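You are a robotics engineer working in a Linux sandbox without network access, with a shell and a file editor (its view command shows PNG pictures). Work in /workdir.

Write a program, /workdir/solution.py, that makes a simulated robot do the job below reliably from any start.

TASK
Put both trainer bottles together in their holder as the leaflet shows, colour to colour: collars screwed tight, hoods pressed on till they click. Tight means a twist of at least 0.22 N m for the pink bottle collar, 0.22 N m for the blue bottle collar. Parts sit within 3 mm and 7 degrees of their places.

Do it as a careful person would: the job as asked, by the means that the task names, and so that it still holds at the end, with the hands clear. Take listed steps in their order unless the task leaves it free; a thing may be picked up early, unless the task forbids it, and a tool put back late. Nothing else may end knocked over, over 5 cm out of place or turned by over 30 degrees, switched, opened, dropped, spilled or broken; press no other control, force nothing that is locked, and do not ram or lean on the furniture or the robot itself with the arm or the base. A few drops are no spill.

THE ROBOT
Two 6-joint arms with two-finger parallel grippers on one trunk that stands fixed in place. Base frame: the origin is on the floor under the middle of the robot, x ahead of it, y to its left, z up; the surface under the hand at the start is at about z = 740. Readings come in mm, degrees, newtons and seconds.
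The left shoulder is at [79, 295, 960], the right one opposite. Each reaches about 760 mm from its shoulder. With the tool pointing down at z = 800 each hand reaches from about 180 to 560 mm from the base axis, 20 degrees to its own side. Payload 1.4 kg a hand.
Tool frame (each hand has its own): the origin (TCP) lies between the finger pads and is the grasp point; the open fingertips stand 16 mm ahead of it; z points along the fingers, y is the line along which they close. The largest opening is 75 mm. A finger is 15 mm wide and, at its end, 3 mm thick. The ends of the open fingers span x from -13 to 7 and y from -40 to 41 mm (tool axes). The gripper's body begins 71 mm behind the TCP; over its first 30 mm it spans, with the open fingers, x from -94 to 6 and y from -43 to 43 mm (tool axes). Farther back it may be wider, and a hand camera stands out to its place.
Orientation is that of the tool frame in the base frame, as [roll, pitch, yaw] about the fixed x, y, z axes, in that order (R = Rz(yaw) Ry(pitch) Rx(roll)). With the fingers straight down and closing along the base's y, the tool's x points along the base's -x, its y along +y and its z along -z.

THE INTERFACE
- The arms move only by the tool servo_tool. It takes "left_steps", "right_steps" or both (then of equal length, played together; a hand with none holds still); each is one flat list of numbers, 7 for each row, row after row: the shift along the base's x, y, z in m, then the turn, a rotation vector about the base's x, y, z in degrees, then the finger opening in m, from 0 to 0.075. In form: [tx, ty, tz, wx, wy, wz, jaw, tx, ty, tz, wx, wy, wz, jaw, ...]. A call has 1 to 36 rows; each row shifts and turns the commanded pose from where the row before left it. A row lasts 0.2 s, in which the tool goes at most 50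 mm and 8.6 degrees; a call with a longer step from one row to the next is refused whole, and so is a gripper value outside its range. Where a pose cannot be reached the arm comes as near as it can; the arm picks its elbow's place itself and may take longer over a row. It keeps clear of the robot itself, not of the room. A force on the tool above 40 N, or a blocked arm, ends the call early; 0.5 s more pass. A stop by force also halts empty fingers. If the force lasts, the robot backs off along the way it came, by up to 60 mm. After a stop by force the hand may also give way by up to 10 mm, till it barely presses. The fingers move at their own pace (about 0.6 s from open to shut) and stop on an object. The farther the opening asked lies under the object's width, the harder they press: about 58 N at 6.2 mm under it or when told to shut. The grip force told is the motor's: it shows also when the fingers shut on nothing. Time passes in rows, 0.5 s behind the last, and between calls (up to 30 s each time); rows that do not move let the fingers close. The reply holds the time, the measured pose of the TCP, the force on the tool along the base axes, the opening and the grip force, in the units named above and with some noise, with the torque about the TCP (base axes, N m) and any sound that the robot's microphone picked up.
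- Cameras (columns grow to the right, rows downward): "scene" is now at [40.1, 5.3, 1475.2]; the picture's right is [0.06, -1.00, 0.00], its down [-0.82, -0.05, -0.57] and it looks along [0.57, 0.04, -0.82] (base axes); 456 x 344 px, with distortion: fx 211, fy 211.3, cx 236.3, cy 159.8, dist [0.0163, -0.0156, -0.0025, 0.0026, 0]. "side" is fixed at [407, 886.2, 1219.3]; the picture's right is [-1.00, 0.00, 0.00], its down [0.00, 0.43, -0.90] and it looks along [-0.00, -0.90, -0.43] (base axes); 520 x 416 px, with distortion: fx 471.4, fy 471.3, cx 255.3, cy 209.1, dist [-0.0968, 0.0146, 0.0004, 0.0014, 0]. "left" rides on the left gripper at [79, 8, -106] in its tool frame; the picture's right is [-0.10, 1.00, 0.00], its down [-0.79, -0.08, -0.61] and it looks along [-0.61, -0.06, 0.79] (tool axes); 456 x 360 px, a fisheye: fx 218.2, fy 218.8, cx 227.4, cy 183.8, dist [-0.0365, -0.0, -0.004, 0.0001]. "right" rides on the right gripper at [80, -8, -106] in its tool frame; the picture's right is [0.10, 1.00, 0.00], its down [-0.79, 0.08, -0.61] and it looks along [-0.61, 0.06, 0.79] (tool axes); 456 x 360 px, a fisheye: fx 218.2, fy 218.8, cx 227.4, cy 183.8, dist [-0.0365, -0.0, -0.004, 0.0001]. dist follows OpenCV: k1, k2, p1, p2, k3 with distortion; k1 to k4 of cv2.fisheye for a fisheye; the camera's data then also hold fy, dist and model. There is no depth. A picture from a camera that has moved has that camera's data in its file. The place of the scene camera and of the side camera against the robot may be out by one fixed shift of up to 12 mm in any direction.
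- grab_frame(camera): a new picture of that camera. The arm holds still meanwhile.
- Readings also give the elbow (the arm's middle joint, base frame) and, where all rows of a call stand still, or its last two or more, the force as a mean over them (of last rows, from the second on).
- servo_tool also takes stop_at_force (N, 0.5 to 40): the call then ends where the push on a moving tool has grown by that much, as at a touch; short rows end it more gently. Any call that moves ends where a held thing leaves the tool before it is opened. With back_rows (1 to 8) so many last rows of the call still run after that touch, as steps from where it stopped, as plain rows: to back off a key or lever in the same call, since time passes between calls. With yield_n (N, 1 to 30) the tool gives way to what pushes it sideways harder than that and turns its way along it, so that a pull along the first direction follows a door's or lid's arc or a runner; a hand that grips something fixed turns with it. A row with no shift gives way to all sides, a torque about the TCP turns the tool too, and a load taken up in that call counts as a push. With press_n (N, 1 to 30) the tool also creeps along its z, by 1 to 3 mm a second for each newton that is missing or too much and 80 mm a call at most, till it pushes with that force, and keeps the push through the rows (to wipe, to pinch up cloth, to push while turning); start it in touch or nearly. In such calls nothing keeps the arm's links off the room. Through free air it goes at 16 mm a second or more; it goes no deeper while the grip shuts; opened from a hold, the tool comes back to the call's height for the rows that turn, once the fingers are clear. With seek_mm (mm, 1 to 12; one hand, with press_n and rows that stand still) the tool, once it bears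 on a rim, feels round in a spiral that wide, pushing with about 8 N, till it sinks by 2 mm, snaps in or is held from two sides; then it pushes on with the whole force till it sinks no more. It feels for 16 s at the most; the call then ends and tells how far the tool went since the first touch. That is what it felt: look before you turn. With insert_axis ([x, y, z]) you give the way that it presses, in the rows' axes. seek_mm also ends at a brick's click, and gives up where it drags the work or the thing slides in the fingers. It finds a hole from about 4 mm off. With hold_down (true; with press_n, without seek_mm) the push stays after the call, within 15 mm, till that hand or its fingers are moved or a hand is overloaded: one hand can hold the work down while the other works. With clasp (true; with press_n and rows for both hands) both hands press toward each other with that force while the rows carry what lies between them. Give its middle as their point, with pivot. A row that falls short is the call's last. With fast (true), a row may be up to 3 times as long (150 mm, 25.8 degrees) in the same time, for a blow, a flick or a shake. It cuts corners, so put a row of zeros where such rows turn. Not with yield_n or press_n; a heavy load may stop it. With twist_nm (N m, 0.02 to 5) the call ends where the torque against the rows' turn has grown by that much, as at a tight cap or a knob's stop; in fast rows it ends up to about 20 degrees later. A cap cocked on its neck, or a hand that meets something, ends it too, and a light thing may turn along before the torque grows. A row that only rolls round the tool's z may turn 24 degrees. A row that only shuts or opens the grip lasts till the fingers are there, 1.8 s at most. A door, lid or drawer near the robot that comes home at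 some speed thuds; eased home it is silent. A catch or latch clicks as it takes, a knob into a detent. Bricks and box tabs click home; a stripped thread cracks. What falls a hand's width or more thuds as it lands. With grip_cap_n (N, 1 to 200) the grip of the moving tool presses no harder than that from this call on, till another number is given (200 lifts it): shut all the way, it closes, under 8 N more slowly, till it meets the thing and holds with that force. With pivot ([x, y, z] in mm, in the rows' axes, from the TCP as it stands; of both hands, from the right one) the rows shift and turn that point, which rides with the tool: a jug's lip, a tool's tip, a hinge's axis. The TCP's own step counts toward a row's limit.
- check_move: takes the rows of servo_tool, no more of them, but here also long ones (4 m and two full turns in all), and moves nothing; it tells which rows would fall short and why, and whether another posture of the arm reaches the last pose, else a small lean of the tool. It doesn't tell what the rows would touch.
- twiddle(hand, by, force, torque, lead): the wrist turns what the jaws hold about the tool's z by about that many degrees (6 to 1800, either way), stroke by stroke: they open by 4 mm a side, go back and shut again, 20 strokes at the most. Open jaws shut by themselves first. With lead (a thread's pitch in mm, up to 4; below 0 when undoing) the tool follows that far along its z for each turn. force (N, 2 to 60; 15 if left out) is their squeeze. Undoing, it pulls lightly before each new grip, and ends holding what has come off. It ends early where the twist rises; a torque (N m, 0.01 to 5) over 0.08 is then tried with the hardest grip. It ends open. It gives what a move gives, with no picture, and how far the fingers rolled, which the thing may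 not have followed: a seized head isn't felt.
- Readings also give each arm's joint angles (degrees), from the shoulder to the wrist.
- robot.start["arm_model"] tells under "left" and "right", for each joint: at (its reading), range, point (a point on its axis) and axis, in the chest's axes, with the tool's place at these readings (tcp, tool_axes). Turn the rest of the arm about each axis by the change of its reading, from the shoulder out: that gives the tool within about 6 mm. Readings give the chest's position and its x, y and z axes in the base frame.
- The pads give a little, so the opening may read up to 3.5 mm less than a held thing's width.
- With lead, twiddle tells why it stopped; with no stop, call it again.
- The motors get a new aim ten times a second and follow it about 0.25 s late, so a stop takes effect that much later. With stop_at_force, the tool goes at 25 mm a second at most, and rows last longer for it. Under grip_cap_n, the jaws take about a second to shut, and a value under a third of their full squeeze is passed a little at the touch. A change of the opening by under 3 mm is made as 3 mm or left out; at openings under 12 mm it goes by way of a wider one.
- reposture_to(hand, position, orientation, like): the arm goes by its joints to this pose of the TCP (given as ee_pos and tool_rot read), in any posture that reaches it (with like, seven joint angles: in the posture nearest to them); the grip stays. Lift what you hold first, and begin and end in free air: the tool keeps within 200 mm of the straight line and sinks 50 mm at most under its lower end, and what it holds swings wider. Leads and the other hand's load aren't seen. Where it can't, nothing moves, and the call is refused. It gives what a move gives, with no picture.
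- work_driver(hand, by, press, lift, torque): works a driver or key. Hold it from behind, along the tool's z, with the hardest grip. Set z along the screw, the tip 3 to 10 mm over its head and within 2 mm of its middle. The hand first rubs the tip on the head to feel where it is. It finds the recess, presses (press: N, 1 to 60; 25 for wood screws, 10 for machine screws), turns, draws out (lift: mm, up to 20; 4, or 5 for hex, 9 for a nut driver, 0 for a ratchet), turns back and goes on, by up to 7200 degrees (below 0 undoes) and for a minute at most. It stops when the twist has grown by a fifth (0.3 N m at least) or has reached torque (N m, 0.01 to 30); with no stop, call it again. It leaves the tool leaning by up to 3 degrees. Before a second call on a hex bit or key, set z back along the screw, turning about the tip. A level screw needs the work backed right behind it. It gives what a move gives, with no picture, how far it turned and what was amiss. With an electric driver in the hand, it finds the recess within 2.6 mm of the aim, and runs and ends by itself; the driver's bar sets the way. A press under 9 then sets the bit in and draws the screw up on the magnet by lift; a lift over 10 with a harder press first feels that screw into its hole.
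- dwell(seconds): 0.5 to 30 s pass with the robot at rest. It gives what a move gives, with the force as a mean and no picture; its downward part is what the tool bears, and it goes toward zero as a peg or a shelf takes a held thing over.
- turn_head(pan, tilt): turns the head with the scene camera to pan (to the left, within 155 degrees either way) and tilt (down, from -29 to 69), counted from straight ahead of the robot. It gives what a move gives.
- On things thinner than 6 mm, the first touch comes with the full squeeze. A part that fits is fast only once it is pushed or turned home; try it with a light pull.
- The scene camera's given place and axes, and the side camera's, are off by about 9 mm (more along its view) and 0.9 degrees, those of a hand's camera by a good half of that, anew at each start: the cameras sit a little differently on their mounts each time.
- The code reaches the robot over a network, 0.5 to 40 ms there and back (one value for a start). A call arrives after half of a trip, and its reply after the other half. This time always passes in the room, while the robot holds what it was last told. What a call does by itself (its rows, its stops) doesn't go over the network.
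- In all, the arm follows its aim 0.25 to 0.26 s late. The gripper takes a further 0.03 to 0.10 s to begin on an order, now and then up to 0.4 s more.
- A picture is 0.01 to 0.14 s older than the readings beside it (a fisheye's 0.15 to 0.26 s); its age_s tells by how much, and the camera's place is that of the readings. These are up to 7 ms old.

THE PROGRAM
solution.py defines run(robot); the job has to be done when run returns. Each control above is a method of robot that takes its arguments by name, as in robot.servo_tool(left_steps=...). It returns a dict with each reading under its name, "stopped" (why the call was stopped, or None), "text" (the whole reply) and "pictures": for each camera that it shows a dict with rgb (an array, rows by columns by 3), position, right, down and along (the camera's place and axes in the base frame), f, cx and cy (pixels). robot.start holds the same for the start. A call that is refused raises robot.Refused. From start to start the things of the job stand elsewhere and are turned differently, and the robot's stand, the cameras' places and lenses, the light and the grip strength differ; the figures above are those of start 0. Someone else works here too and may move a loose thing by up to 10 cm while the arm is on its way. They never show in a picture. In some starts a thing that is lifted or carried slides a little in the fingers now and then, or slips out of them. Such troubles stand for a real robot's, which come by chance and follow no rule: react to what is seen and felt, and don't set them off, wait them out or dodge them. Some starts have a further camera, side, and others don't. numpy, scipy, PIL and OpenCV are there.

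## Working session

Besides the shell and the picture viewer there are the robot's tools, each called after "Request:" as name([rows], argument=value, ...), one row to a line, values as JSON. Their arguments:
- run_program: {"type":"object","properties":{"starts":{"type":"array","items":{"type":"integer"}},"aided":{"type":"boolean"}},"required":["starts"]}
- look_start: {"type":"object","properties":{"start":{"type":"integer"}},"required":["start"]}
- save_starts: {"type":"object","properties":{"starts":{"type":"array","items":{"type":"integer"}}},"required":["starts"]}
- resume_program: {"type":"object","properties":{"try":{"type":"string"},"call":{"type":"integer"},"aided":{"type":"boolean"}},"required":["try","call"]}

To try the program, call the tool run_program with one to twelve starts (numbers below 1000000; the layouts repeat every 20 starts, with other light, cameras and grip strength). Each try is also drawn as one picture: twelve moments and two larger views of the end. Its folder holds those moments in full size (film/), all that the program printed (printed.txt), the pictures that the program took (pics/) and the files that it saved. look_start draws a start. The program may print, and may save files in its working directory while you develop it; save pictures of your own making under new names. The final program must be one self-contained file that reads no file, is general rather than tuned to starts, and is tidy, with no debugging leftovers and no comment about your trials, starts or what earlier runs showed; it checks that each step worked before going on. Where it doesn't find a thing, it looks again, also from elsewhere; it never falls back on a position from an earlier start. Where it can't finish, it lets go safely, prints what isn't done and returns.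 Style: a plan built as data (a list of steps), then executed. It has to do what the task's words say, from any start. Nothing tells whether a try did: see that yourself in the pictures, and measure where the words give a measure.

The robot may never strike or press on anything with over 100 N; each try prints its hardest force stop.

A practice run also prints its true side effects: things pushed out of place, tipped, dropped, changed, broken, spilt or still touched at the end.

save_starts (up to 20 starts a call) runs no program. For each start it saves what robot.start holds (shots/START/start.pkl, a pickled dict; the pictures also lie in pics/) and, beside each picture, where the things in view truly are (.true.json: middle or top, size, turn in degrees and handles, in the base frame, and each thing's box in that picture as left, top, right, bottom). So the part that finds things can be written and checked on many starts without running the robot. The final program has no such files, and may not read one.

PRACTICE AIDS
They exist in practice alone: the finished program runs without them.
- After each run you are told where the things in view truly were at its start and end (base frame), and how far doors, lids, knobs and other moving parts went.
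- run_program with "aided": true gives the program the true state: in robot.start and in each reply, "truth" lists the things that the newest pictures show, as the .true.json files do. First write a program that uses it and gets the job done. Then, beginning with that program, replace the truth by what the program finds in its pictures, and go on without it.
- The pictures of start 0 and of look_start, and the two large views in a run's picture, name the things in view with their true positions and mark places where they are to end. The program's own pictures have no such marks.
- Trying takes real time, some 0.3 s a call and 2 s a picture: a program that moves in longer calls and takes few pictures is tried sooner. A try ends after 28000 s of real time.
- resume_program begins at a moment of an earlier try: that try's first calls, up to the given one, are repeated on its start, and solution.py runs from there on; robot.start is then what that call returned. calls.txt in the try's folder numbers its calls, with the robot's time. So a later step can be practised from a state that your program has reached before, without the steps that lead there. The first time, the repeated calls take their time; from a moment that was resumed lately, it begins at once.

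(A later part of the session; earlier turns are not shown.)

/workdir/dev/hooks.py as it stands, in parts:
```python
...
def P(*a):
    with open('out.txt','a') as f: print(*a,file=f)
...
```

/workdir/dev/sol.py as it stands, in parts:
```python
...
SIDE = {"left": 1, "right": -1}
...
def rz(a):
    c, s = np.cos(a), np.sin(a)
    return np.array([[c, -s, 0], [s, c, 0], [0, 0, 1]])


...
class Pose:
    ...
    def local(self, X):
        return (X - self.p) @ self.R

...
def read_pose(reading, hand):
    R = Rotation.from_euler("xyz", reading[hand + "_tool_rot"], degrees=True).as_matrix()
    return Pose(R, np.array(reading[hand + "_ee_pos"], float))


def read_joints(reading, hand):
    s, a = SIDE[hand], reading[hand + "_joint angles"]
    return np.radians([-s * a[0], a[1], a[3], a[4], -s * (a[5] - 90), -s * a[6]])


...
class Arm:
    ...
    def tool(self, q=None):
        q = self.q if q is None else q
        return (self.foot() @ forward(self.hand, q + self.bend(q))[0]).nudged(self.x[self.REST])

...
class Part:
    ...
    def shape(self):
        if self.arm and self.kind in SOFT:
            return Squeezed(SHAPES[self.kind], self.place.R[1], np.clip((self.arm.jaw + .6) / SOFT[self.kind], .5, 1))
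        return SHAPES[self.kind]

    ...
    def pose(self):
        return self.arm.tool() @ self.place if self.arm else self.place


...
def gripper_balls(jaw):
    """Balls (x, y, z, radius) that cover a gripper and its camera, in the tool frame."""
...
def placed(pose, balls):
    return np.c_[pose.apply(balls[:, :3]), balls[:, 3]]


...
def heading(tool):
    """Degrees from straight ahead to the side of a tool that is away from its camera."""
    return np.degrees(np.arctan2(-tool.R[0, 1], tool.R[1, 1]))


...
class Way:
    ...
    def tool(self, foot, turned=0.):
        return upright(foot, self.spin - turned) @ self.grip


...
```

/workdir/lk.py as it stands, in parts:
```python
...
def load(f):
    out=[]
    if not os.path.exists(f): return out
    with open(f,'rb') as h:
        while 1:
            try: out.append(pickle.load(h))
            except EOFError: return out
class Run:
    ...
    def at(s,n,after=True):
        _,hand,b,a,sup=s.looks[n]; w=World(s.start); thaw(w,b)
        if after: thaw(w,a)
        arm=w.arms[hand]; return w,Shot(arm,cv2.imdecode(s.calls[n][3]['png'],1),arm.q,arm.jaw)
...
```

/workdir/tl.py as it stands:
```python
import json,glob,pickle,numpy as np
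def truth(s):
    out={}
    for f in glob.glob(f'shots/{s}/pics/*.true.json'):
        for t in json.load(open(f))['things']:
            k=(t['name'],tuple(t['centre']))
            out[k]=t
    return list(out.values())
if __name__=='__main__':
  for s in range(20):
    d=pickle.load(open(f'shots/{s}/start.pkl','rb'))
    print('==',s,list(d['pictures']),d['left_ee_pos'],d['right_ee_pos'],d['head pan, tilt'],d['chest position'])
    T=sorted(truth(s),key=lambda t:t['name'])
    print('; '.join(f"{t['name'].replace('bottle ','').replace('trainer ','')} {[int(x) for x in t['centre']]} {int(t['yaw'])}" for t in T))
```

View /workdir/runs/012_start44/film.png

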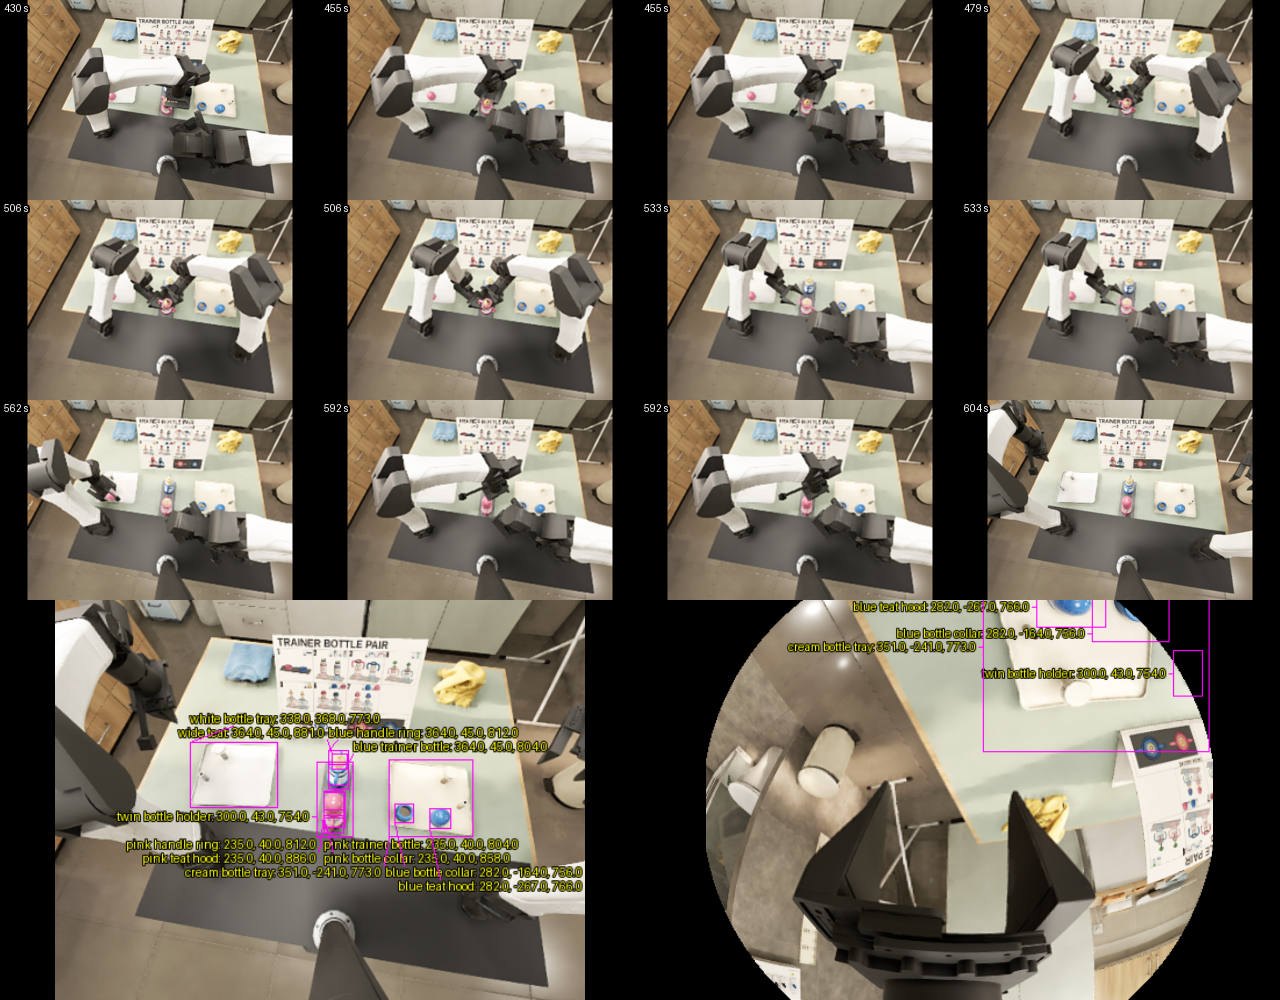

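```bash
cd /workdir; cut -c1-260 runs/012_start44/out.txt | sed -n 141,230p
```

```text
   fingers left 66.1 None n559 z 868.6 lag [-1.5  0.9 -2.1] [ 0.3  0.3 -0.8] F [0.8, 0.0, -0.1] T [-0.03, 0.02, -0.03] w 66.1 g 0.0
     T  we [235.   40.7 754. ] y2 t0 bo [235.  40. 804.] y-92 t0 ri [235.  40. 812.] y-177 t0 co [235.  40. 858.] y-162 t0
  handles -177.5
     T  we [235.   40.7 754. ] y2 t0 bo [235.  40. 804.] y-92 t0 ri [235.  40. 812.] y-177 t0 co [235.  40. 858.] y-162 t0
     T  we [235.   40.7 754. ] y2 t0 bo [235.  40. 804.] y-92 t0 ri [235.  40. 812.] y-177 t0 st [364.  45. 824.] y-33 t0 te [235.  40. 881.] y-149 t0 co [235.  40. 858.] y-162 t0
#### state align_ring call 562 t=550.0
===== fit hood
  look 565 l pho8 
  look 567 l pho7 
  look 569 l pho6 
   fingers left 0 15 n573 z 766.4 lag [18.3  0.6 -4.1] [-0.1 -4.3  0.6] F [0.0, -0.5, 33.5] T [0.27, 0.93, 0.02] w 52.4 g 14.4
  look 575 l pho10  | held hood 0.98 in [ 2.7 -0.9 23.3] lean 3.8 off [ 36.5 347.1 -68.4] true [ 31. 348.] z[792.0, 840.0] t3
  look 577 r pwe1 pbo9 pri7 pte8 pco9 bwe10 bbo10 bri6 bte9 bco8  | held hood -1.00 in [ 2.7 -0.9 23.3] lean 3.8 off [ 36.6 348.1 -68.2] true [ 31. 348.] z[792.0, 840.0] t3
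  look 579 l pwe9 pbo8 pri9 pco9 pho10 bwe8 bbo8 bri5 bst0 bte10 bco9  | held hood 0.99 in [ 3.2 -0.6 23.3] lean 0.4 off [-2.7 -2.  60.4] true [-1. -3.] z[922.0, 967.0] t1
  look 580 l pwe9 pbo8 pri9 pco9 pho10 bwe8 bbo8 bri6 bst0 bte10 bco9  | held hood 0.99 in [ 3.4 -0.6 23.2] lean 1.2 off [-2.8 -2.  60.4] true [-1. -3.] z[922.0, 967.0] t1
  look 582 l pwe8 pbo8 pri9 pco10 pho10 bwe9 bbo8 bri6 bst0 bte9 bco9  | held hood 1.00 in [ 3.4 -0.6 23.2] lean 0.1 off [-2.  -1.1 42.4] true [-1. -2.] z[904.0, 949.0] t1
  look 583 r pwe1 pbo9 pri7 pte10 pco10 pho9 bwe9 bbo10 bri6 bte10 bco8  | held hood 0.93 in [ 3.  -0.6 23.7] lean 0.3 off [-1.3 -1.5 41.8] true [-1. -2.] z[904.0, 949.0] t1
  look 585 l pwe8 pbo9 pri10 pco10 pho10 bwe9 bbo8 bri6 bst0 bte10 bco9 bho10  | held hood 0.99 in [ 3.1 -0.6 23.7] lean 0.2 off [-0.9 -0.3 21.1] true [ 0. -1.] z[883.0, 929.0] t1
  look 586 r pwe1 pbo9 pri7 pco9 pho10 bwe9 bbo10 bri6 bte10 bco8  | held hood 0.96 in [ 2.8 -0.6 23.8] lean 0.5 off [-0.5 -0.5 20.9] true [ 0. -1.] z[883.0, 928.0] t1
  look 588 l pwe9 pbo9 pri9 pco10 pho10 bwe9 bbo8 bri6 bst0 bte9 bco9 bho10  | held hood 0.97 in [ 2.9 -0.7 23.8] lean 0.1 off [-0.8 -0.3 11. ] true [ 0. -1.] z[873.0, 918.0] t1
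  look 589 r pwe1 pbo9 pri7 pco9 pho9 bwe9 bbo10 bri6 bte10 bco8  | held hood 0.94 in [ 2.7 -0.7 23.9] lean 0.2 off [-0.6 -0.4 10.9] true [ 0. -1.] z[873.0, 918.0] t1
  look 591 l pwe9 pbo9 pri9 pco9 pho9 bwe9 bbo8 bri6 bst0 bte10 bco9 bho10  | held hood 0.95 in [ 3.5 -0.7 23.3] lean 0.4 off [-1.   0.5  2.7] true [0. 0.] z[865.0, 910.0] t1
  look 592 r pwe1 pbo9 pri7 pco8 pho9 bwe9 bbo10 bri6 bte10 bco8  | held hood 0.91 in [ 2.4 -0.8 24.3] lean 0.5 off [ 0.  -0.4  1.8] true [0. 0.] z[865.0, 910.0] t1
   fingers left 67.4 None n593 z 887.9 lag [ 1.6  0.3 -0.1] [ 0.1 -0.2 -0.1] F [-0.8, 2.0, 0.3] T [-0.01, -0.01, -0.01] w 67.4 g 0.0
  look 595 l pwe8 pbo8 pri9 pco9 pho10 bwe9 bbo7 bri6 bst0 bte9 bco9 
  look 596 r pwe1 pbo9 pri7 pco10 pho10 bwe9 bbo10 bri6 bte10 bco8 
     T  we [235.   40.7 754. ] y2 t0 bo [235.  40. 804.] y-92 t0 ri [234.  40. 812.] y-177 t0 te [234.  40. 881.] y-149 t0 co [235.  40. 858.] y-162 t0 ho [235.  40. 888.] y170 t0
#### state fit_hood call 596 t=585.0
===== click hood
   sent n597 z 959.8 lag [0.9 0.5 0.2] [ 0.2  0.1 -0. ] F [-0.4, 0.2, -0.6] T [0.03, -0.03, -0.02] w 40.4 g 0.1
  look 598 l pwe10 pbo7 pri8 pco6 pho9 bwe9 bbo7 bri6 bst0 bte9 bco10 
   sent n599 z 946.0 lag [ 2.3 -0.7  0.7] [ 0.  -0.1  0. ] F [-0.7, 1.2, 0.0] T [0.03, 0.02, -0.02] w 25.4 g 0.1
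  look 600 l pwe9 pbo8 pri9 pco7 pho10 bwe9 bbo7 bri6 bst0 bte10 bco8 
   sent n601 z 929.5 lag [1.1 0.1 0.9] [-0.  -0.2 -0.1] F [-1.4, 0.8, 2.6] T [-0.02, 0.02, -0.02] w 5.0 g 0.9
  look 602 l pwe8 pbo8 pri9 pco7 pho10 bwe9 bbo7 bri6 bst0 bte10 bco9 
   sent n603 z 929.5 lag [1.5 0.8 1.4] [ 0.1 -0.4 -0. ] F [0.0, 0.3, 2.0] T [0.02, -0.02, 0.01] w 0.0 g 20.0
   sent n604 z 928.8 lag [ 1.5  0.1 -0.9] [ 0.  -0.3 -0.1] F [0.7, -0.8, 4.9] T [0.04, -0.01, 0.01] w 0.0 g 20.0
   sent n605 z 928.1 lag [ 0.9  0.3 -3.2] [ 0.1 -0.4 -0.2] F [-0.9, 0.1, 15.2] T [0.08, -0.03, -0.01] w 0.0 g 19.8
   HEARD 606 snap
   sent n606 z 926.7 lag [ 1.7  0.5 -4.8] [ 0.2 -0.4 -0.2] F [0.0, -1.4, 17.7] T [0.08, 0.0, 0.01] w 0.0 g 19.7
   sent n607 z 957.2 lag [2.  1.6 1.6] [ 0.1 -0.3  0.2] F [0.9, -0.1, -1.3] T [-0.01, -0.02, -0.02] w 0.0 g 19.9
  look 608 l pwe10 pbo7 pri9 pco7 pho9 bwe9 bbo7 bri6 bst0 bte9 bco10 
  look 609 r pwe1 pbo9 pri7 pco9 pho9 bwe9 bbo10 bri6 bte10 bco8 
     T  we [235.   40.7 754. ] y2 t0 bo [235.  40. 804.] y-92 t0 ri [235.  40. 812.] y-177 t0 te [234.  40. 881.] y-149 t0 co [235.  40. 858.] y-162 t0 ho [235.  40. 886.] y170 t0
#### state click_hood call 609 t=595.6
  look 612 l  
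      pink well [226.3  40.4 741.2] lean 0.3 yaw -5 true [235.   40.7 754. ] [740.0, 768.0] 2.0 0
      pink bottle [226.3  40.  748.9] lean 0.2 yaw 4 true [235.  40. 804.] [748.0, 860.0] -92.0 0
      pink ring [226.   40.4 838.4] lean 0.2 yaw -177 true [235.  40. 812.] [781.0, 844.0] -177.0 0
      pink straw [225.9  40.2 774.9] lean 0.6 yaw -89
      pink teat [226.   39.9 862.5] lean 2.4 yaw -75 true [234.  40. 881.] [861.0, 901.0] -149.0 0
      pink collar [226.1  40.3 846.2] lean 0.3 yaw 0 true [235.  40. 858.] [845.0, 870.0] -162.0 0
      pink hood [226.6  40.6 865.8] lean 3.8 yaw -97 true [235.  40. 886.] [864.0, 908.0] 170.0 0
```

View /workdir/start0/pics/000_scene.png

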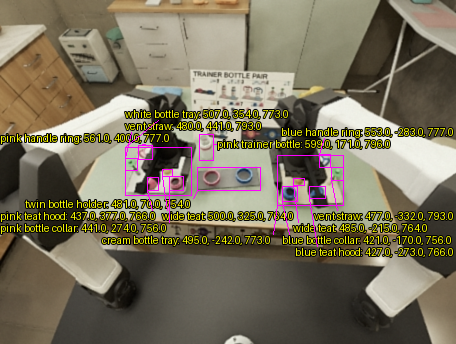

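```bash
cd /workdir; cat lk.py; cat > t_calls.py <<'E'
import sys; sys.path.insert(0,'/workdir/dev')
from tools import *
import glob
def calls(d):
    f=open(glob.glob(f'/workdir/runs/*{d}*/calls.pkl')[0],'rb')
    while True:
        try: yield pickle.load(f)
        except Exception: return
if __name__=='__main__':
  d,a,b=sys.argv[1],int(sys.argv[2]),int(sys.argv[3])
  for n,name,kw,e in calls(d):
    if a<=n<=b and name=='servo_tool':
        for h in SIDE:
            if h+'_steps' in kw:
                R=np.reshape(kw[h+'_steps'],(-1,7)); P=read_pose(e,h)
                print(n,h[0],len(R),'d',R[:,:3].sum(0)*1000,R[:,3:6].sum(0),'jaw',round(R[-1,6]*1000),{k:v for k,v in kw.items() if 'steps' not in k},'->',P.p,f'head {heading(P):.0f} tilt {np.degrees(np.arctan2(P.R[:,2]@rz(np.radians(heading(P)))[:,0],-P.R[2,2])):.0f}','q',np.degrees(read_joints(e,h)).round(),'F',e[h+'_contact_force'],'T',e[h+'_wrist_torque'],'w',e[h+'_gripper_width'],e[h+'_grip_force'],e['stopped'] or '')
E
python3 t_calls.py 012_ 563 575; python3 t_calls.py 008_start44 608 618; python3 lk.py 012_start44:565 012_start44:567 012_start44:569 012_start44:575
```

```text
import sys,pickle; sys.path.insert(0,'/workdir/dev')
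from tools import *
import re
src=open('/workdir/dev/hooks.py').read()
exec(src[:src.index('class Dev')])
def load(f):
    out=[]
    if not os.path.exists(f): return out
    with open(f,'rb') as h:
        while 1:
            try: out.append(pickle.load(h))
            except EOFError: return out
class Run:
    def __init__(s,d):
        s.d=d; s.calls={c[0]:c for c in load(d+'/calls.pkl')}; s.looks={l[0]:l for l in load(d+'/looks.pkl')}
        n=int(re.search(r'start(\d+)',d).group(1))
        s.start=pickle.load(open(d+'/start.pkl','rb')) if os.path.exists(d+'/start.pkl') else pickle.load(open(f'/workdir/shots/{n}/start.pkl','rb'))
    def at(s,n,after=True):
        _,hand,b,a,sup=s.looks[n]; w=World(s.start); thaw(w,b)
        if after: thaw(w,a)
        arm=w.arms[hand]; return w,Shot(arm,cv2.imdecode(s.calls[n][3]['png'],1),arm.q,arm.jaw)
if __name__=='__main__':
    ims=[];runs={}
    for a in sys.argv[1:]:
        d,n=a.split(':'); r=runs.get(d) or runs.setdefault(d,Run('/workdir/runs/'+d)); raw=n.endswith('r'); n=int(n.rstrip('r')); w,s=r.at(n)
        im=np.ascontiguousarray(cv2.resize(s.rgb[:,:,::-1],None,fx=2,fy=2,interpolation=cv2.INTER_CUBIC)[::-1,::-1] if raw else overlay(w,s,2)); cv2.putText(im,a,(5,20),0,.7,(0,0,255),2); ims.append(im)
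    grid(ims,2)
563 l 13 d [ 1.1  0.5 49.1] [ 1.   1.  64.4] jaw 66 {} -> [233.2  39.  911.2] head -60 tilt 10 q [-56.  11. 108.  51.   3.   4.] F [-0.8, 0.4, -0.2] T [-0.05, -0.03, -0.01] w 66.1 0.0 
564 l 22 d [ 31.3 346.  -95.6] [  2.8   1.2 126.6] jaw 75 {} -> [264.3 384.4 818.9] head 66 tilt 10 q [ 25.   2. 141.  30.  -6. -41.] F [-0.7, -0.5, 1.6] T [-0.03, 0.0, -0.02] w 75.0 0.1 
566 l 3 d [  0.7   0.1 -25.3] [ 0.1 -0.1  0.2] jaw 75 {} -> [265.  385.3 793.3] head 66 tilt 10 q [ 25.   7. 144.  22.  -6. -41.] F [-0.5, -0.4, 0.9] T [-0.05, -0.01, 0.0] w 75.0 0.0 
568 l 5 d [ -0.3  -0.4 -30.1] [ 0.  0. -0.] jaw 75 {} -> [262.5 384.6 765.4] head 66 tilt 9 q [ 25.  13. 146.  15.  -7. -41.] F [2.4, -0.1, 25.6] T [0.27, 0.98, -0.03] w 74.8 0.2 
570 l 2 d [ 1.1  0.5 -2.5] [ 0.2 -0.5 -0. ] jaw 75 {} -> [260.2 383.9 764.2] head 66 tilt 9 q [ 25.  13. 146.  14.  -7. -41.] F [2.6, -2.2, 30.7] T [0.32, 1.14, 0.03] w 74.6 0.0 
571 l 2 d [ 2.4  0.9 -0.9] [ 0.2 -0.5 -0. ] jaw 75 {} -> [259.7 383.5 763.1] head 66 tilt 9 q [ 25.  14. 146.  14.  -6. -41.] F [2.0, -2.1, 33.8] T [0.41, 1.25, 0.08] w 74.8 0.0 
572 l 2 d [2.  0.9 0.2] [ 0.3 -0.5 -0. ] jaw 75 {} -> [260.1 383.6 763.4] head 66 tilt 9 q [ 25.  14. 146.  14.  -7. -41.] F [1.8, -1.6, 32.9] T [0.37, 1.24, 0.03] w 74.8 0.0 
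573 l 3 d [0. 0. 0.] [0. 0. 0.] jaw 0 {'grip_cap_n': 15} -> [253.1 387.6 763.1] head 66 tilt 10 q [ 25.  13. 146.  15.  -8. -40.] F [0.0, -0.5, 33.5] T [0.27, 0.93, 0.02] w 52.4 14.4 
574 l 5 d [-3.5 -2.7 57.6] [-0.8  1.   0.1] jaw 0 {} -> [265.1 386.1 816.1] head 67 tilt 10 q [ 25.   2. 142.  28.  -7. -41.] F [1.4, 0.3, -1.5] T [0.06, -0.02, 0.0] w 52.4 14.4 
608 r 21 d [ 146.  -220.5 -118.6] [-24.6  14.5   9.5] jaw 75 {} -> [ 281.5 -269.5  814.2] head 62 tilt 11 q [ 12.   1. 144.  27.  -7. -50.] F [-0.7, 0.0, 1.1] T [-0.01, -0.01, -0.01] w 74.6 0.1 
609 l 12 d [20.6 72.2 -9.8] [-21.  -28.6   4.4] jaw 75 {} -> [253.8 112.4 929. ] head -36 tilt 36 q [-46. -22. 138.  28.  -4.  -8.] F [0.6, -1.4, 1.7] T [0.01, 0.06, 0.01] w 75.0 0.0 
612 r 3 d [  0.1   2.1 -22.8] [ 0.1 -0.1  0.3] jaw 75 {} -> [ 280.8 -268.1  792.2] head 62 tilt 11 q [ 12.   5. 146.  20.  -7. -50.] F [-0.2, -0.2, 1.4] T [-0.04, 0.02, -0.01] w 74.6 0.1 
614 r 5 d [ -0.4   0.2 -30.9] [-0.   0.  -0.1] jaw 75 {} -> [ 280.6 -267.5  768.7] head 62 tilt 10 q [ 12.  11. 147.  13.  -6. -50.] F [1.8, 0.6, 4.1] T [0.07, 0.21, -0.03] w 74.6 0.0 stopped in row 5 (right hand): the force on the tool passed its limit at 42 N (the readings are from after the stop); the commanded pose is now the measured one
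616 r 2 d [ 1.   1.7 -4.2] [ 0.6 -0.3  0.4] jaw 75 {} -> [ 279.4 -267.1  767.7] head 62 tilt 10 q [ 12.  11. 147.  14.  -7. -50.] F [0.5, -0.9, 16.5] T [0.29, 0.61, 0.05] w 74.5 0.1 
617 r 2 d [ 1.6  0.9 -2.4] [ 0.4 -0.6  0.1] jaw 75 {} -> [ 276.8 -267.5  766.6] head 62 tilt 10 q [ 12.  11. 148.  14.  -7. -50.] F [2.0, -1.7, 29.3] T [0.44, 1.12, 0.04] w 74.4 0.0 
618 r 3 d [0. 0. 0.] [0. 0. 0.] jaw 0 {'grip_cap_n': 15} -> [ 270.8 -264.3  766.1] head 62 tilt 11 q [ 12.  11. 148.  14.  -8. -49.] F [0.5, 0.0, 28.4] T [0.25, 0.87, -0.01] w 52.6 10.7 
```

View /workdir/v/a.png

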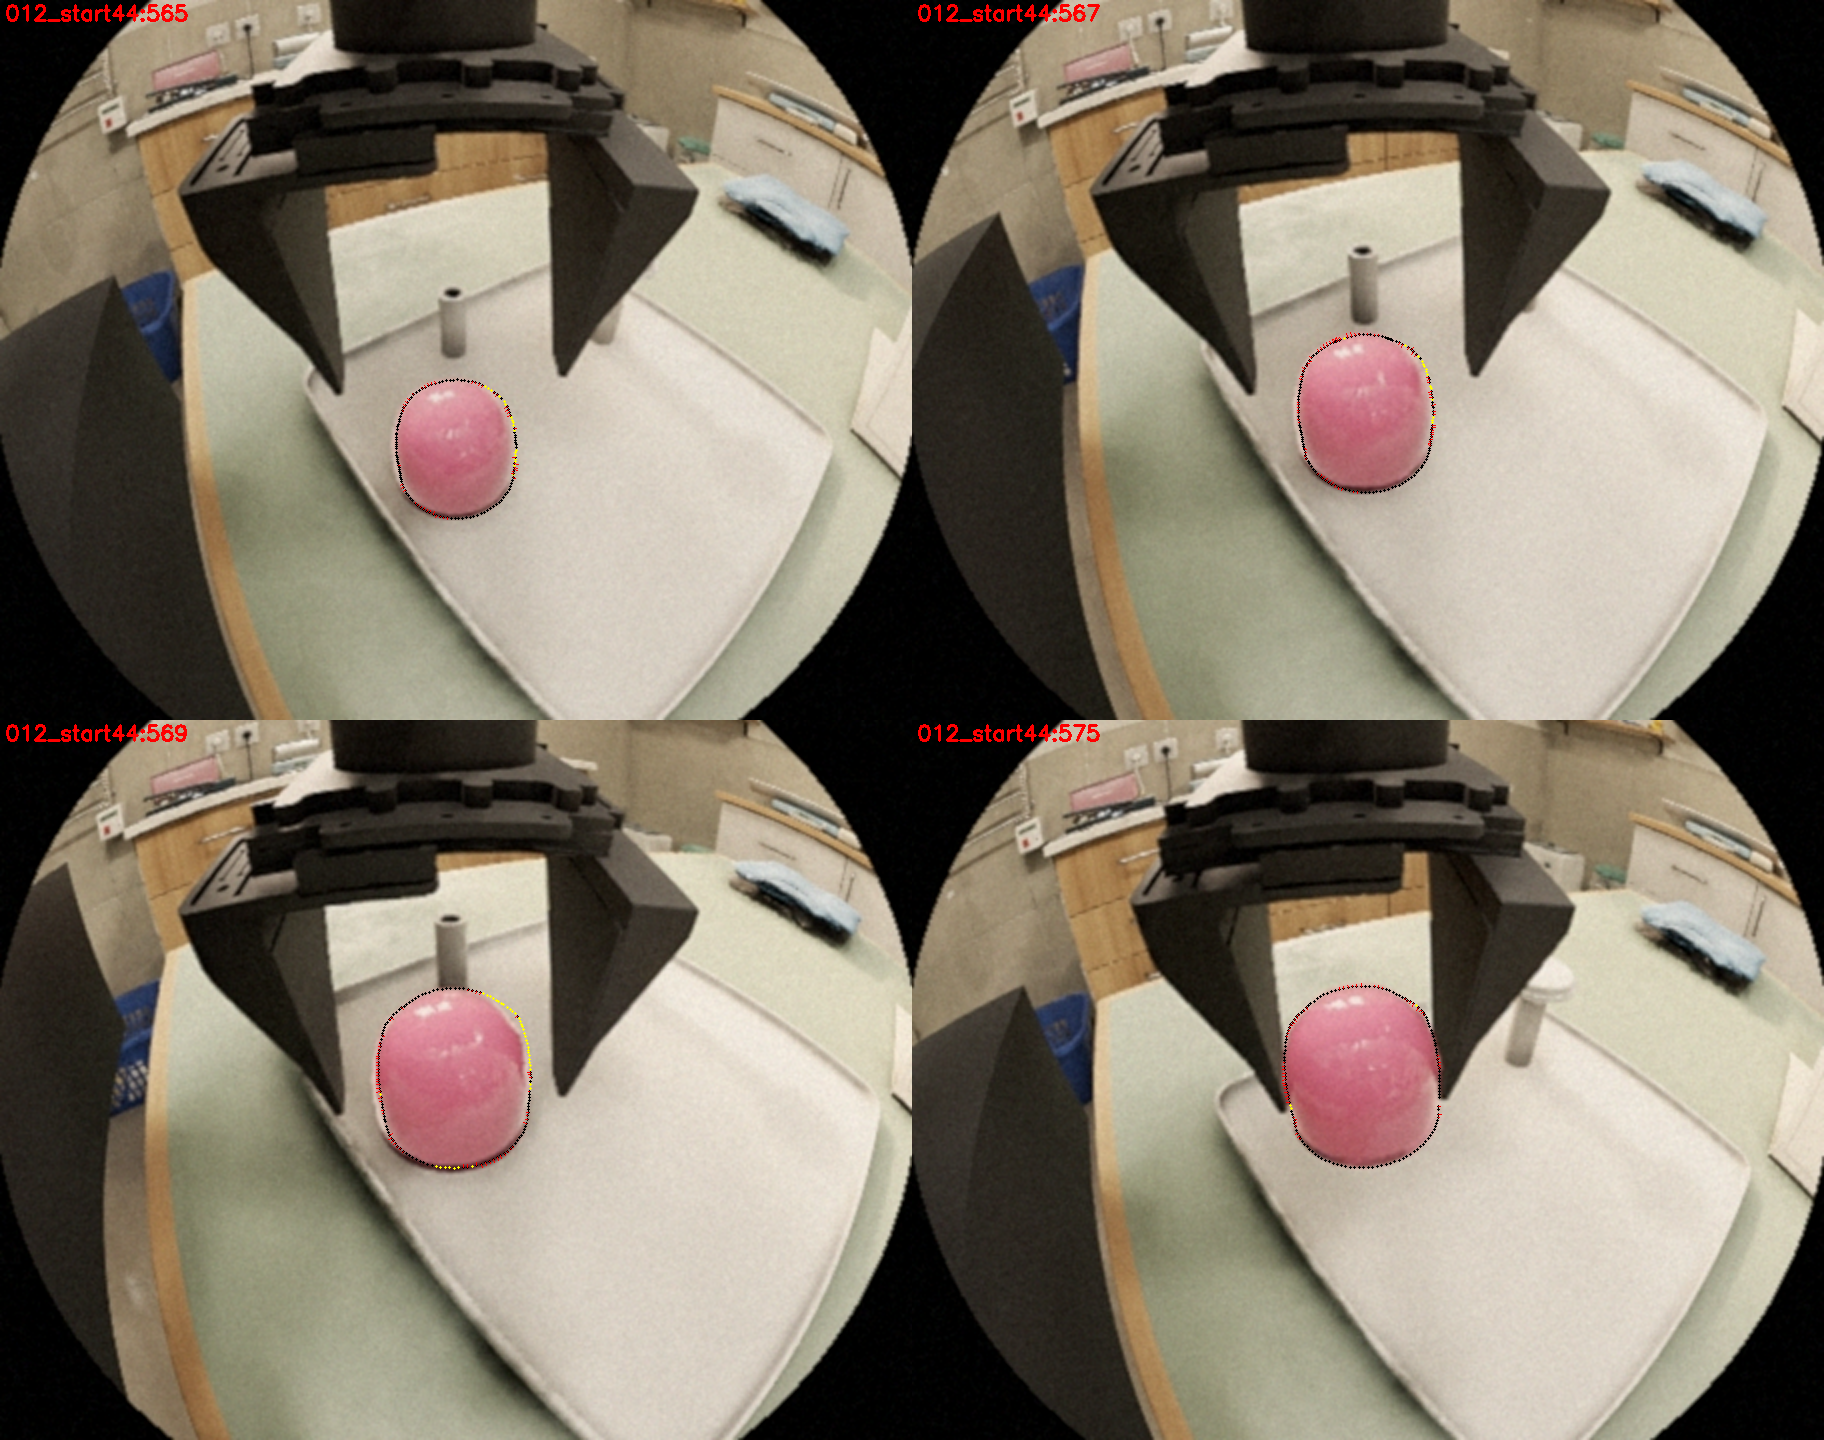

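```bash
cd /workdir; python3 - <<'E'
import sys; sys.path.insert(0,'/workdir/dev')
from tools import *
import tl
from collections import defaultdict
D=defaultdict(list)
for n in range(20):
    T=tl.truth(n)
    for tr in [t for t in T if 'tray' in t['name']]:
        R=rz(np.radians(tr['yaw']))[:2,:2]; c=np.array(tr['centre'][:2]); sg=1 if 'cream' in tr['name'] else -1
        D['tray'].append(np.r_[c,tr['yaw']]*[1,-sg,1])
        for t in T:
            d=(np.array(t['centre'][:2])-c)@R
            if abs(d).max()<125 and t is not tr: D[t['name'].split()[-1]].append(np.r_[d*[sg,1],sg*t['centre'][1]>0])
for k,v in D.items(): v=np.array(v); print(k,len(v),v.min(0),v.max(0),v.mean(0))
print([ (t['size'],t['foot_top_z']) for t in T if 'tray' in t['name']])
E
```

```text
tray 40 [ 337.  170. -103.] [509. 419. -83.] [423.5 288.5 -89.9]
ring 40 [44.  53.8  0. ] [46.1 55.8  0. ] [45.  54.9  0. ]
straw 40 [ 87.5 -26.1   0. ] [ 89. -24.   0.] [ 88.  -25.1   0. ]
teat 40 [-28.9  -9.    0. ] [-27.3  -7.    0. ] [-28.  -8.   0.]
collar 40 [-79.1 -69.4   0. ] [-77.  -66.6   0. ] [-78.1 -67.9   0. ]
hood 40 [ 23.8 -71.1   0. ] [ 26.  -69.4   0. ] [ 24.9 -70.    0. ]
bottle 25 [-90.   66.7   0. ] [-58.9  80.6   0. ] [-74.9  68.4   0. ]
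[([240.0, 220.0, 66.0], [740.0, 806.0]), ([240.0, 220.0, 66.0], [740.0, 806.0])]
```

```bash
cd /workdir; cat t_moved.py | head -30; python3 - <<'E'
from t_calls import *
last=None
for n,name,kw,e in calls('012_'):
    for t in e.get('truth') or []:
        if t['name']=='blue handle ring':
            v=(t['centre'],t['yaw'],t['tilt'])
            if v!=last: print(n,v)
            last=v
E
python3 t_calls.py 012_ 466 477;python3 t_calls.py 012_ 541 550
```

```text
from lk import *
import glob
for d in sorted(sum((glob.glob('/workdir/runs/'+a+'*') for a in sys.argv[1:]),[])):
    C=load(d+'/calls.pkl'); last={}; out=[]
    for n,name,kw,e in C:
        for t in e.get('truth') or []:
            k=t['name']
            if 'straw' in k or 'wide teat' in k: continue
            c=np.array(t['centre'])
            if k in last and norm((c-last[k][0])[:2])>12 and abs(c[2]-last[k][0][2])<3: out.append(f"{k} {last[k][0]}->{c} yaw {last[k][2]}->{t['yaw']} calls {last[k][1]}..{n} t={e.get('time_s')}")
            last[k]=(c,n,t['yaw'])
    print(d[-12:],len(C),out[:5])
452 ([365.0, 45.0, 812.0], 2.0, 0)
530 ([365.0, 45.0, 812.0], -1.0, 0)
534 ([364.0, 45.0, 812.0], -1.0, 0)
467 l 21 d [ 0.2  0.7 49.4] [  2.7   2.1 148.6] jaw 66 {} -> [232.9  38.9 911.6] head -18 tilt 9 q [-54.  11. 108.  53.  -4. -36.] F [0.5, -1.2, -1.0] T [-0.02, 0.02, -0.02] w 66.0 0.0 
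468 l 16 d [108.9 392.1  86.4] [ 1.8 -9.3 42.5] jaw 66 {} -> [341.3 432.  997. ] head 25 tilt 20 q [ 25.  -0. 101.  60.  -0.  -0.] F [0.6, -0.3, -0.9] T [0.03, -0.01, -0.04] w 66.0 0.1 
469 r 25 d [134.4  83.8 -60.3] [35.3 32.4 95.7] jaw 66 {} -> [234.6  41.2 911.5] head 142 tilt 54 q [  46.   26.   96.   62.  -54. -100.] F [0.4, -0.8, 1.2] T [-0.06, 0.02, 0.01] w 66.2 0.1 
470 l 18 d [ -83.3 -341.  -157.6] [-67.1  68.3  14.4] jaw 66 {} -> [257.9  90.9 841.2] head 66 tilt -69 q [-11.  43. 125.  41.  65. -58.] F [-1.3, -0.1, 1.9] T [0.05, -0.03, -0.05] w 66.0 0.1 
472 l 3 d [ -9.6 -20.3  -6.9] [-0.2  0.3 -0.2] jaw 66 {} -> [248.9  70.8 833.5] head 66 tilt -69 q [-16.  43. 129.  30.  68. -68.] F [0.6, 1.3, -0.8] T [0.06, -0.02, -0.04] w 66.0 0.1 
474 l 4 d [-11.6 -23.2  -9.7] [-0.1 -0.  -0.2] jaw 66 {} -> [236.7  47.2 823.1] head 66 tilt -69 q [-21.  42. 134.  11.  69. -83.] F [1.7, -0.1, -2.1] T [0.07, -0.02, -0.02] w 66.0 0.0 
476 l 2 d [1.9 0.1 1.4] [-0.3 -0.2 -0.2] jaw 66 {} -> [239.8  46.7 824.8] head 65 tilt -69 q [-21.  42. 132.  13.  69. -81.] F [-1.2, 0.6, 1.6] T [0.05, -0.01, -0.02] w 66.0 0.1 
477 l 3 d [0. 0. 0.] [0. 0. 0.] jaw 0 {'grip_cap_n': 25} -> [239.1  47.5 825.1] head 66 tilt -69 q [-21.  42. 133.  13.  69. -81.] F [1.8, 0.4, 0.2] T [-0.02, 0.02, 0.0] w 52.2 24.9 
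542 r 3 d [0. 0. 0.] [0. 0. 0.] jaw 66 {} -> [230.1  41.9 869.4] head 126 tilt 56 q [ 47.  16. 123.  18. -53. -71.] F [-0.5, -0.9, -0.2] T [-0.03, 0.0, 0.0] w 65.8 0.1 
544 l 3 d [0. 0. 0.] [0. 0. 0.] jaw 68 {} -> [238.3  47.3 826.2] head 66 tilt -69 q [-21.  42. 133.  12.  69. -82.] F [0.9, 0.9, -2.5] T [0.02, -0.01, -0.02] w 68.0 0.0 
545 r 5 d [ 2.9  1.6 44.9] [-0.7  0.1 19.2] jaw 66 {} -> [235.8  39.4 912.1] head 144 tilt 56 q [  45.   27.   95.   65.  -56. -106.] F [-4.6, -1.5, -1.1] T [-0.01, 0.02, -0.02] w 65.8 0.0 
546 l 5 d [18.6 42.2 16. ] [0.6 0.  0.5] jaw 68 {} -> [260.   90.1 844.2] head 67 tilt -69 q [-11.  43. 125.  42.  66. -58.] F [2.7, 0.5, -1.8] T [-0.03, 0.01, 0.06] w 68.0 0.2 
549 r 26 d [-136.3  -83.8   60.4] [-33.7 -34.7 -95.2] jaw 75 {} -> [ 98.6 -43.9 971.1] head 43 tilt 28 q [ 88. -15. 120.  54.  19.  41.] F [0.4, 0.7, -0.6] T [0.0, 0.01, 0.02] w 74.6 0.0 
550 l 28 d [-25.8 -50.8  71.1] [   7.9  -92.7 -102.4] jaw 66 {} -> [231.3  38.9 914.1] head -60 tilt 10 q [-56.  11. 107.  52.   2.   3.] F [0.5, 0.4, 0.4] T [-0.04, 0.05, 0.02] w 68.0 0.0 
```

```bash
cd /workdir; python3 - <<'E'
from lk import *
r=Run('/workdir/runs/012_start44')
w,s=r.at(512)
ring=w.parts['blue','ring']
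H=np.concatenate([np.linspace(a,b,10) for a,b in zip(ring.shape.handle,ring.shape.handle[1:])])
HB=np.concatenate([np.c_[f*H[:,0],0*H[:,0],H[:,1],4.9+0*H[:,0]] for f in (1,-1)]); HB=placed(ring.pose,HB)
for n in (477,505,526,528,530,532,534,544):
    e=r.calls[n][3]
    for h in SIDE:
        a=w.arms[h]; q=read_joints(e,h); G=gripper_balls(e[h+'_gripper_width']); B=placed(a.tool(q),G); D=cdist(B[:,:3],HB[:,:3])-B[:,3:]-HB[:,3]; i,j=np.unravel_index(D.argmin(),D.shape); print(n,h,D.min().round(1),G[i],ring.pose.local(HB[j,:3]),end=' | ')
    print()
print([ (n,[t['yaw'] for t in c[3]['truth'] if t['name']=='blue handle ring']) for n,c in r.calls.items() if c[3].get('truth') and 505<n<545])
E
python3 lk.py 012_start44:475 012_start44:512
```

```text
477 left 25.0 [-10.3 -34.9 -36.    8.8] [ 52.   0. -16.] | 477 right 85.5 [  3.4 -36.8 -12.    3.7] [41.5  0.   1. ] | 
505 left 25.8 [-19.  -34.8 -36.    8.8] [ 52.   0. -16.] | 505 right 55.0 [  0.8 -31.8 -24.    6.3] [46.  0. -3.] | 
526 left 25.8 [-19.  -34.7 -36.    8.8] [ 52.   0. -16.] | 526 right 53.0 [ -1.7 -33.9 -36.    8.8] [41.5  0.   1. ] | 
528 left 25.9 [-19.  -34.7 -36.    8.8] [ 52.   0. -16.] | 528 right 53.1 [ -1.7 -33.8 -36.    8.8] [41.5  0.   1. ] | 
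530 left 26.0 [-19.  -34.7 -36.    8.8] [ 52.   0. -16.] | 530 right 54.2 [ -1.7 -33.7 -36.    8.8] [41.5  0.   1. ] | 
532 left 26.2 [-19.  -34.7 -36.    8.8] [ 52.   0. -16.] | 532 right 55.3 [ -1.7 -33.7 -36.    8.8] [41.5  0.   1. ] | 
534 left 26.4 [-19.  -34.7 -36.    8.8] [ 52.   0. -16.] | 534 right 55.5 [  0.8 -31.4 -24.    6.3] [46.  0. -3.] | 
544 left 18.3 [-10.3 -42.8 -36.    8.8] [ 52.   0. -16.] | 544 right 52.0 [  0.8 -39.2 -24.    6.3] [46.  0. -3.] | 
[(506, [2.0]), (507, [2.0]), (508, [2.0]), (509, [2.0]), (510, [2.0]), (511, [2.0]), (512, [2.0]), (513, [2.0]), (514, [2.0]), (515, [2.0]), (516, [2.0]), (517, [2.0]), (518, [2.0]), (519, [2.0]), (520, [2.0]), (521, [2.0]), (522, [2.0]), (523, [2.0]), (524, [2.0]), (525, [2.0]), (526, [2.0]), (527, [2.0]), (528, [2.0]), (529, [2.0]), (530, [-1.0]), (531, [-1.0]), (532, [-1.0]), (533, [-1.0]), (534, [-1.0]), (535, [-1.0]), (536, [-1.0]), (537, [-1.0]), (538, [-1.0]), (539, [-1.0]), (540, [-1.0]), (541, [-1.0]), (542, [-1.0]), (543, [-1.0]), (544, [-1.0])]
```

View /workdir/v/a.png

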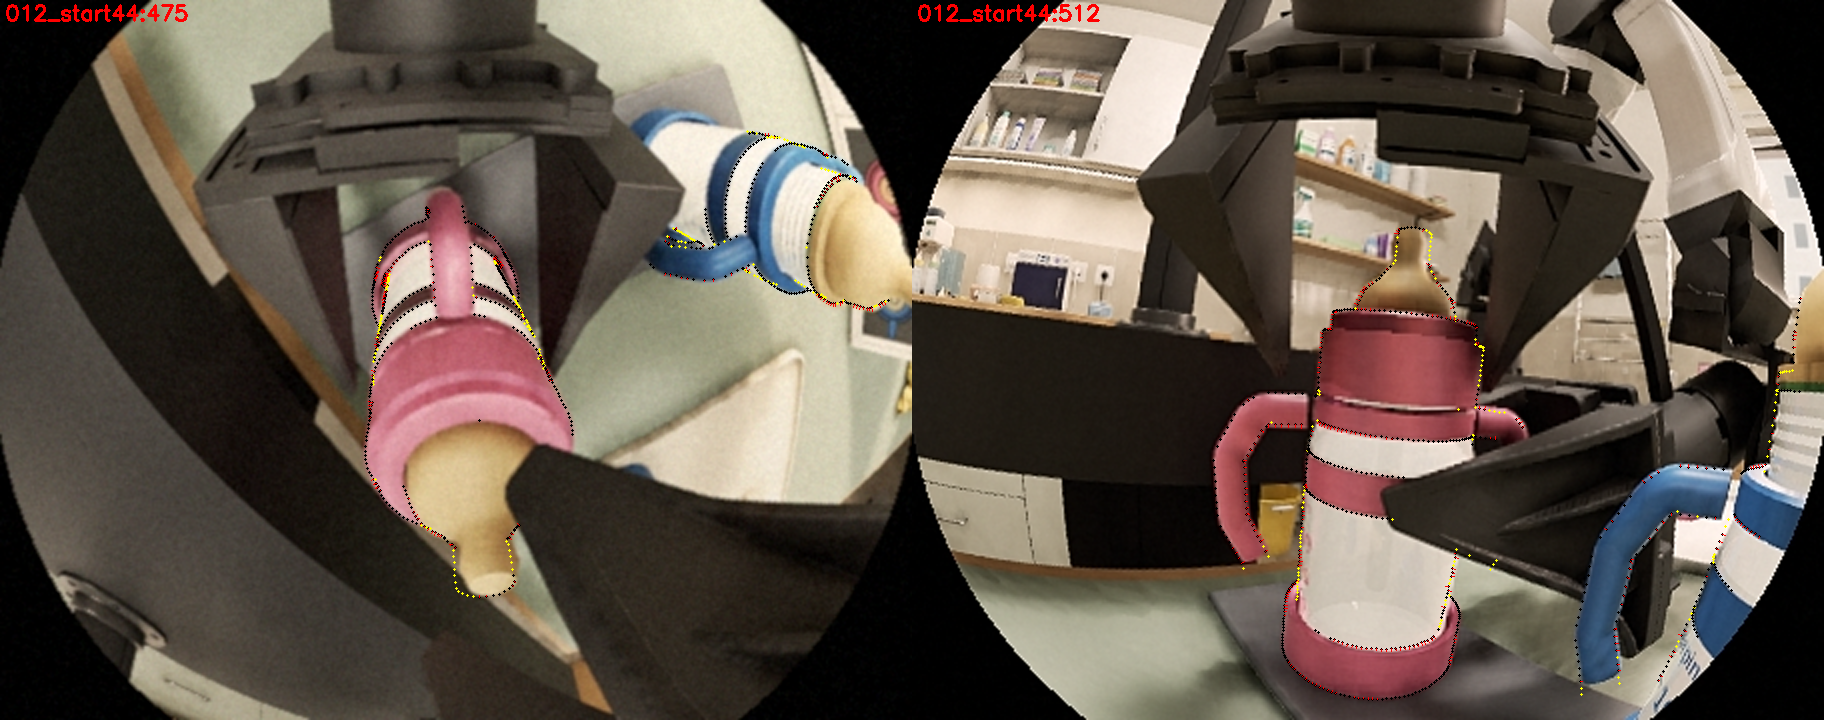

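```bash
cd /workdir; for s in 42 47 50 53 56; do echo "== $s"; grep -c "#### state done" runs/008_start$s/out.txt; tail -12 runs/008_start$s/out.txt | cut -c1-240 | grep -v "^    \|^  File"; done; grep -n "look" runs/008_start47/out.txt | tail -22 | cut -c1-230
```

```text
== 42
6
<run_path>.Stuck: the pink teat is not where it was

== 47
1
<run_path>.Stuck: the blue bottle is not where it was

== 50
4
<run_path>.Stuck: the pink straw is not where it was

== 53
1
<run_path>.Stuck: the right arm did not get through: None

== 56
9
<run_path>.Stuck: the left arm did not get through: None

17:  look 21 r pwe9 bwe9 bbo9 bri9 bte9 bco8 
18:  look 22 l pbo8 pri10 
19:  look 24 l pbo8 pri10 
20:  look 26 l pbo9 pri10 
22:  look 30 l pbo10 pri10  | held bottle 0.96 in [26.2 -0.2 81.2] lean 0.7 off [135.2 339.   53.9] true [135.1 338.5] z[801.0, 914.0] t0
23:  look 32 l pwe8 pbo9 bwe10 bbo7 bri8 bte9 bco10 bho10  | held bottle 0.90 in [26.  -0.1 81.5] lean 1.1 off [-3.8  0.5 34.4] true [-2.9  0.5] z[782.0, 895.0] t1
24:  look 33 r pwe8 pbo9 bwe10 bbo9 bri9 bte9 bco8  | held bottle 0.90 in [26.1 -0.1 81.5] lean 1.2 off [-3.9  0.7 34.6] true [-2.9  0.5] z[782.0, 895.0] t1
25:  look 35 l pwe8 pbo10 bwe10 bbo7 bri8 bte10 bco10 bho10  | held bottle 0.95 in [26.1 -0.1 81.4] lean 0.3 off [-1.7 -0.1 31.6] true [-1.9  0.5] z[779.0, 891.0] t0
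26:  look 36 r pwe8 pbo10 bwe10 bbo9 bri10 bte9 bco8 bho10  | held bottle 0.95 in [26.1 -0.  81.4] lean 0.3 off [-1.6 -0.  31.7] true [-1.9  0.5] z[779.0, 891.0] t0
27:  look 38 l pwe9 pbo10 bwe10 bbo8 bri8 bte9 bco10 bho10  | held bottle 0.97 in [26.  -0.  81.5] lean 0.2 off [-0.1 -0.6 26.1] true [0.1 0.5] z[774.0, 887.0] t1
28:  look 39 r pwe8 pbo9 bwe10 bbo9 bri10 bte9 bco8 bho10  | held bottle 0.93 in [26.1 -0.  81.4] lean 0.2 off [-0.1 -0.5 26.3] true [0.1 0.5] z[774.0, 887.0] t1
32:  look 41 l pwe10 pbo10 bwe9 bri8 bst10 bte9 bco10 bho10  | held bottle 0.96 in [26.  -0.  81.5] lean 0.1 off [-0.5  0.1  0.7] true [-0.9  1.5] z[749.0, 861.0] t0
33:  look 42 r pwe9 pbo9 bwe10 bbo9 bri10 bte9 bco8 bho10  | held bottle 0.88 in [26.  -0.  81.4] lean 0.2 off [-0.5  0.2  0.8] true [-0.9  1.5] z[749.0, 861.0] t0
37:  look 45 l pwe9 pbo8 bbo6 bri9 bte10 bco8 bho10 
38:  look 46 r pwe9 pbo9 bwe10 bbo9 bri10 bte9 bco8 bho10 
43:  look 49 l pte8 pco6 pho6 bwe5 
44:  look 50 r pwe10 pbo8 bwe9 bbo6 bri10 bte10 bco9 
45:  look 52 r pwe9 pbo8 bwe9 bbo4 bri10 bte10 bco9 
46:  look 54 r pwe9 pbo9 bwe9 bbo3 bri10 bte10 bco10 
```

```bash
cd /workdir; sed -n 1,16p runs/008_start47/out.txt | cut -c1-150; python3 lk.py 008_start47:46 008_start47:50 008_start47:52 008_start47:54
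```

```text
      pink well [372.8  -5.1 739.5] lean 0.6 yaw 19 true [376.9  -6.5 754. ] [740.0, 768.0] 151.0 0
      pink bottle [507.6 333.7 740.8] lean 0.4 yaw 4 true [513. 332. 796.] [740.0, 852.0] 28.0 0
      pink ring [390.3 386.8 802.7] lean 0.9 yaw 90 true [395. 385. 777.] [746.0, 809.0] -90.0 0
      pink straw [309.2 429.5 743.9] lean 1.0 yaw 1 true [315. 428. 793.] [744.0, 842.0] -90.0 0
      pink teat [326.9 314.  744.4] lean 0.9 yaw 0 true [332. 312. 764.] [744.0, 784.0] -90.0 0
      pink collar [266.5 264.5 744.8] lean 0.7 yaw 2 true [272. 262. 756.] [744.0, 769.0] -90.0 0
      pink hood [265.1 368.1 743.8] lean 0.5 yaw 15 true [270. 365. 766.] [744.0, 788.0] -90.0 0
      blue well [257.8  57.7 740.4] lean 0.8 yaw -14 true [263.1  56.5 754. ] [740.0, 768.0] 151.0 0
      blue bottle [ 413.2 -175.6  743.7] lean 0.6 yaw 13 true [ 418. -175.  800.] [744.0, 856.0] -176.0 0
      blue ring [ 398.1 -281.   802.9] lean 0.5 yaw 96 true [ 403. -281.  777.] [746.0, 809.0] -84.0 0
      blue straw [ 321.7 -331.3  743.8] lean 0.8 yaw -0 true [ 328. -332.  793.] [744.0, 842.0] -84.0 0
      blue teat [ 327.9 -214.5  744.1] lean 1.7 yaw -0 true [ 333. -215.  764.] [744.0, 784.0] -84.0 0
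      blue collar [ 263.2 -169.9  744.7] lean 0.7 yaw 0 true [ 269. -171.  756.] [744.0, 769.0] -84.0 0
      blue hood [ 271.6 -272.1  743.9] lean 1.0 yaw 4 true [ 277. -274.  766.] [744.0, 788.0] -84.0 0
#### state survey call 18 t=16.4
===== pink bottle ('left', 20, np.float64(0.0), np.float64(-40.0))
```

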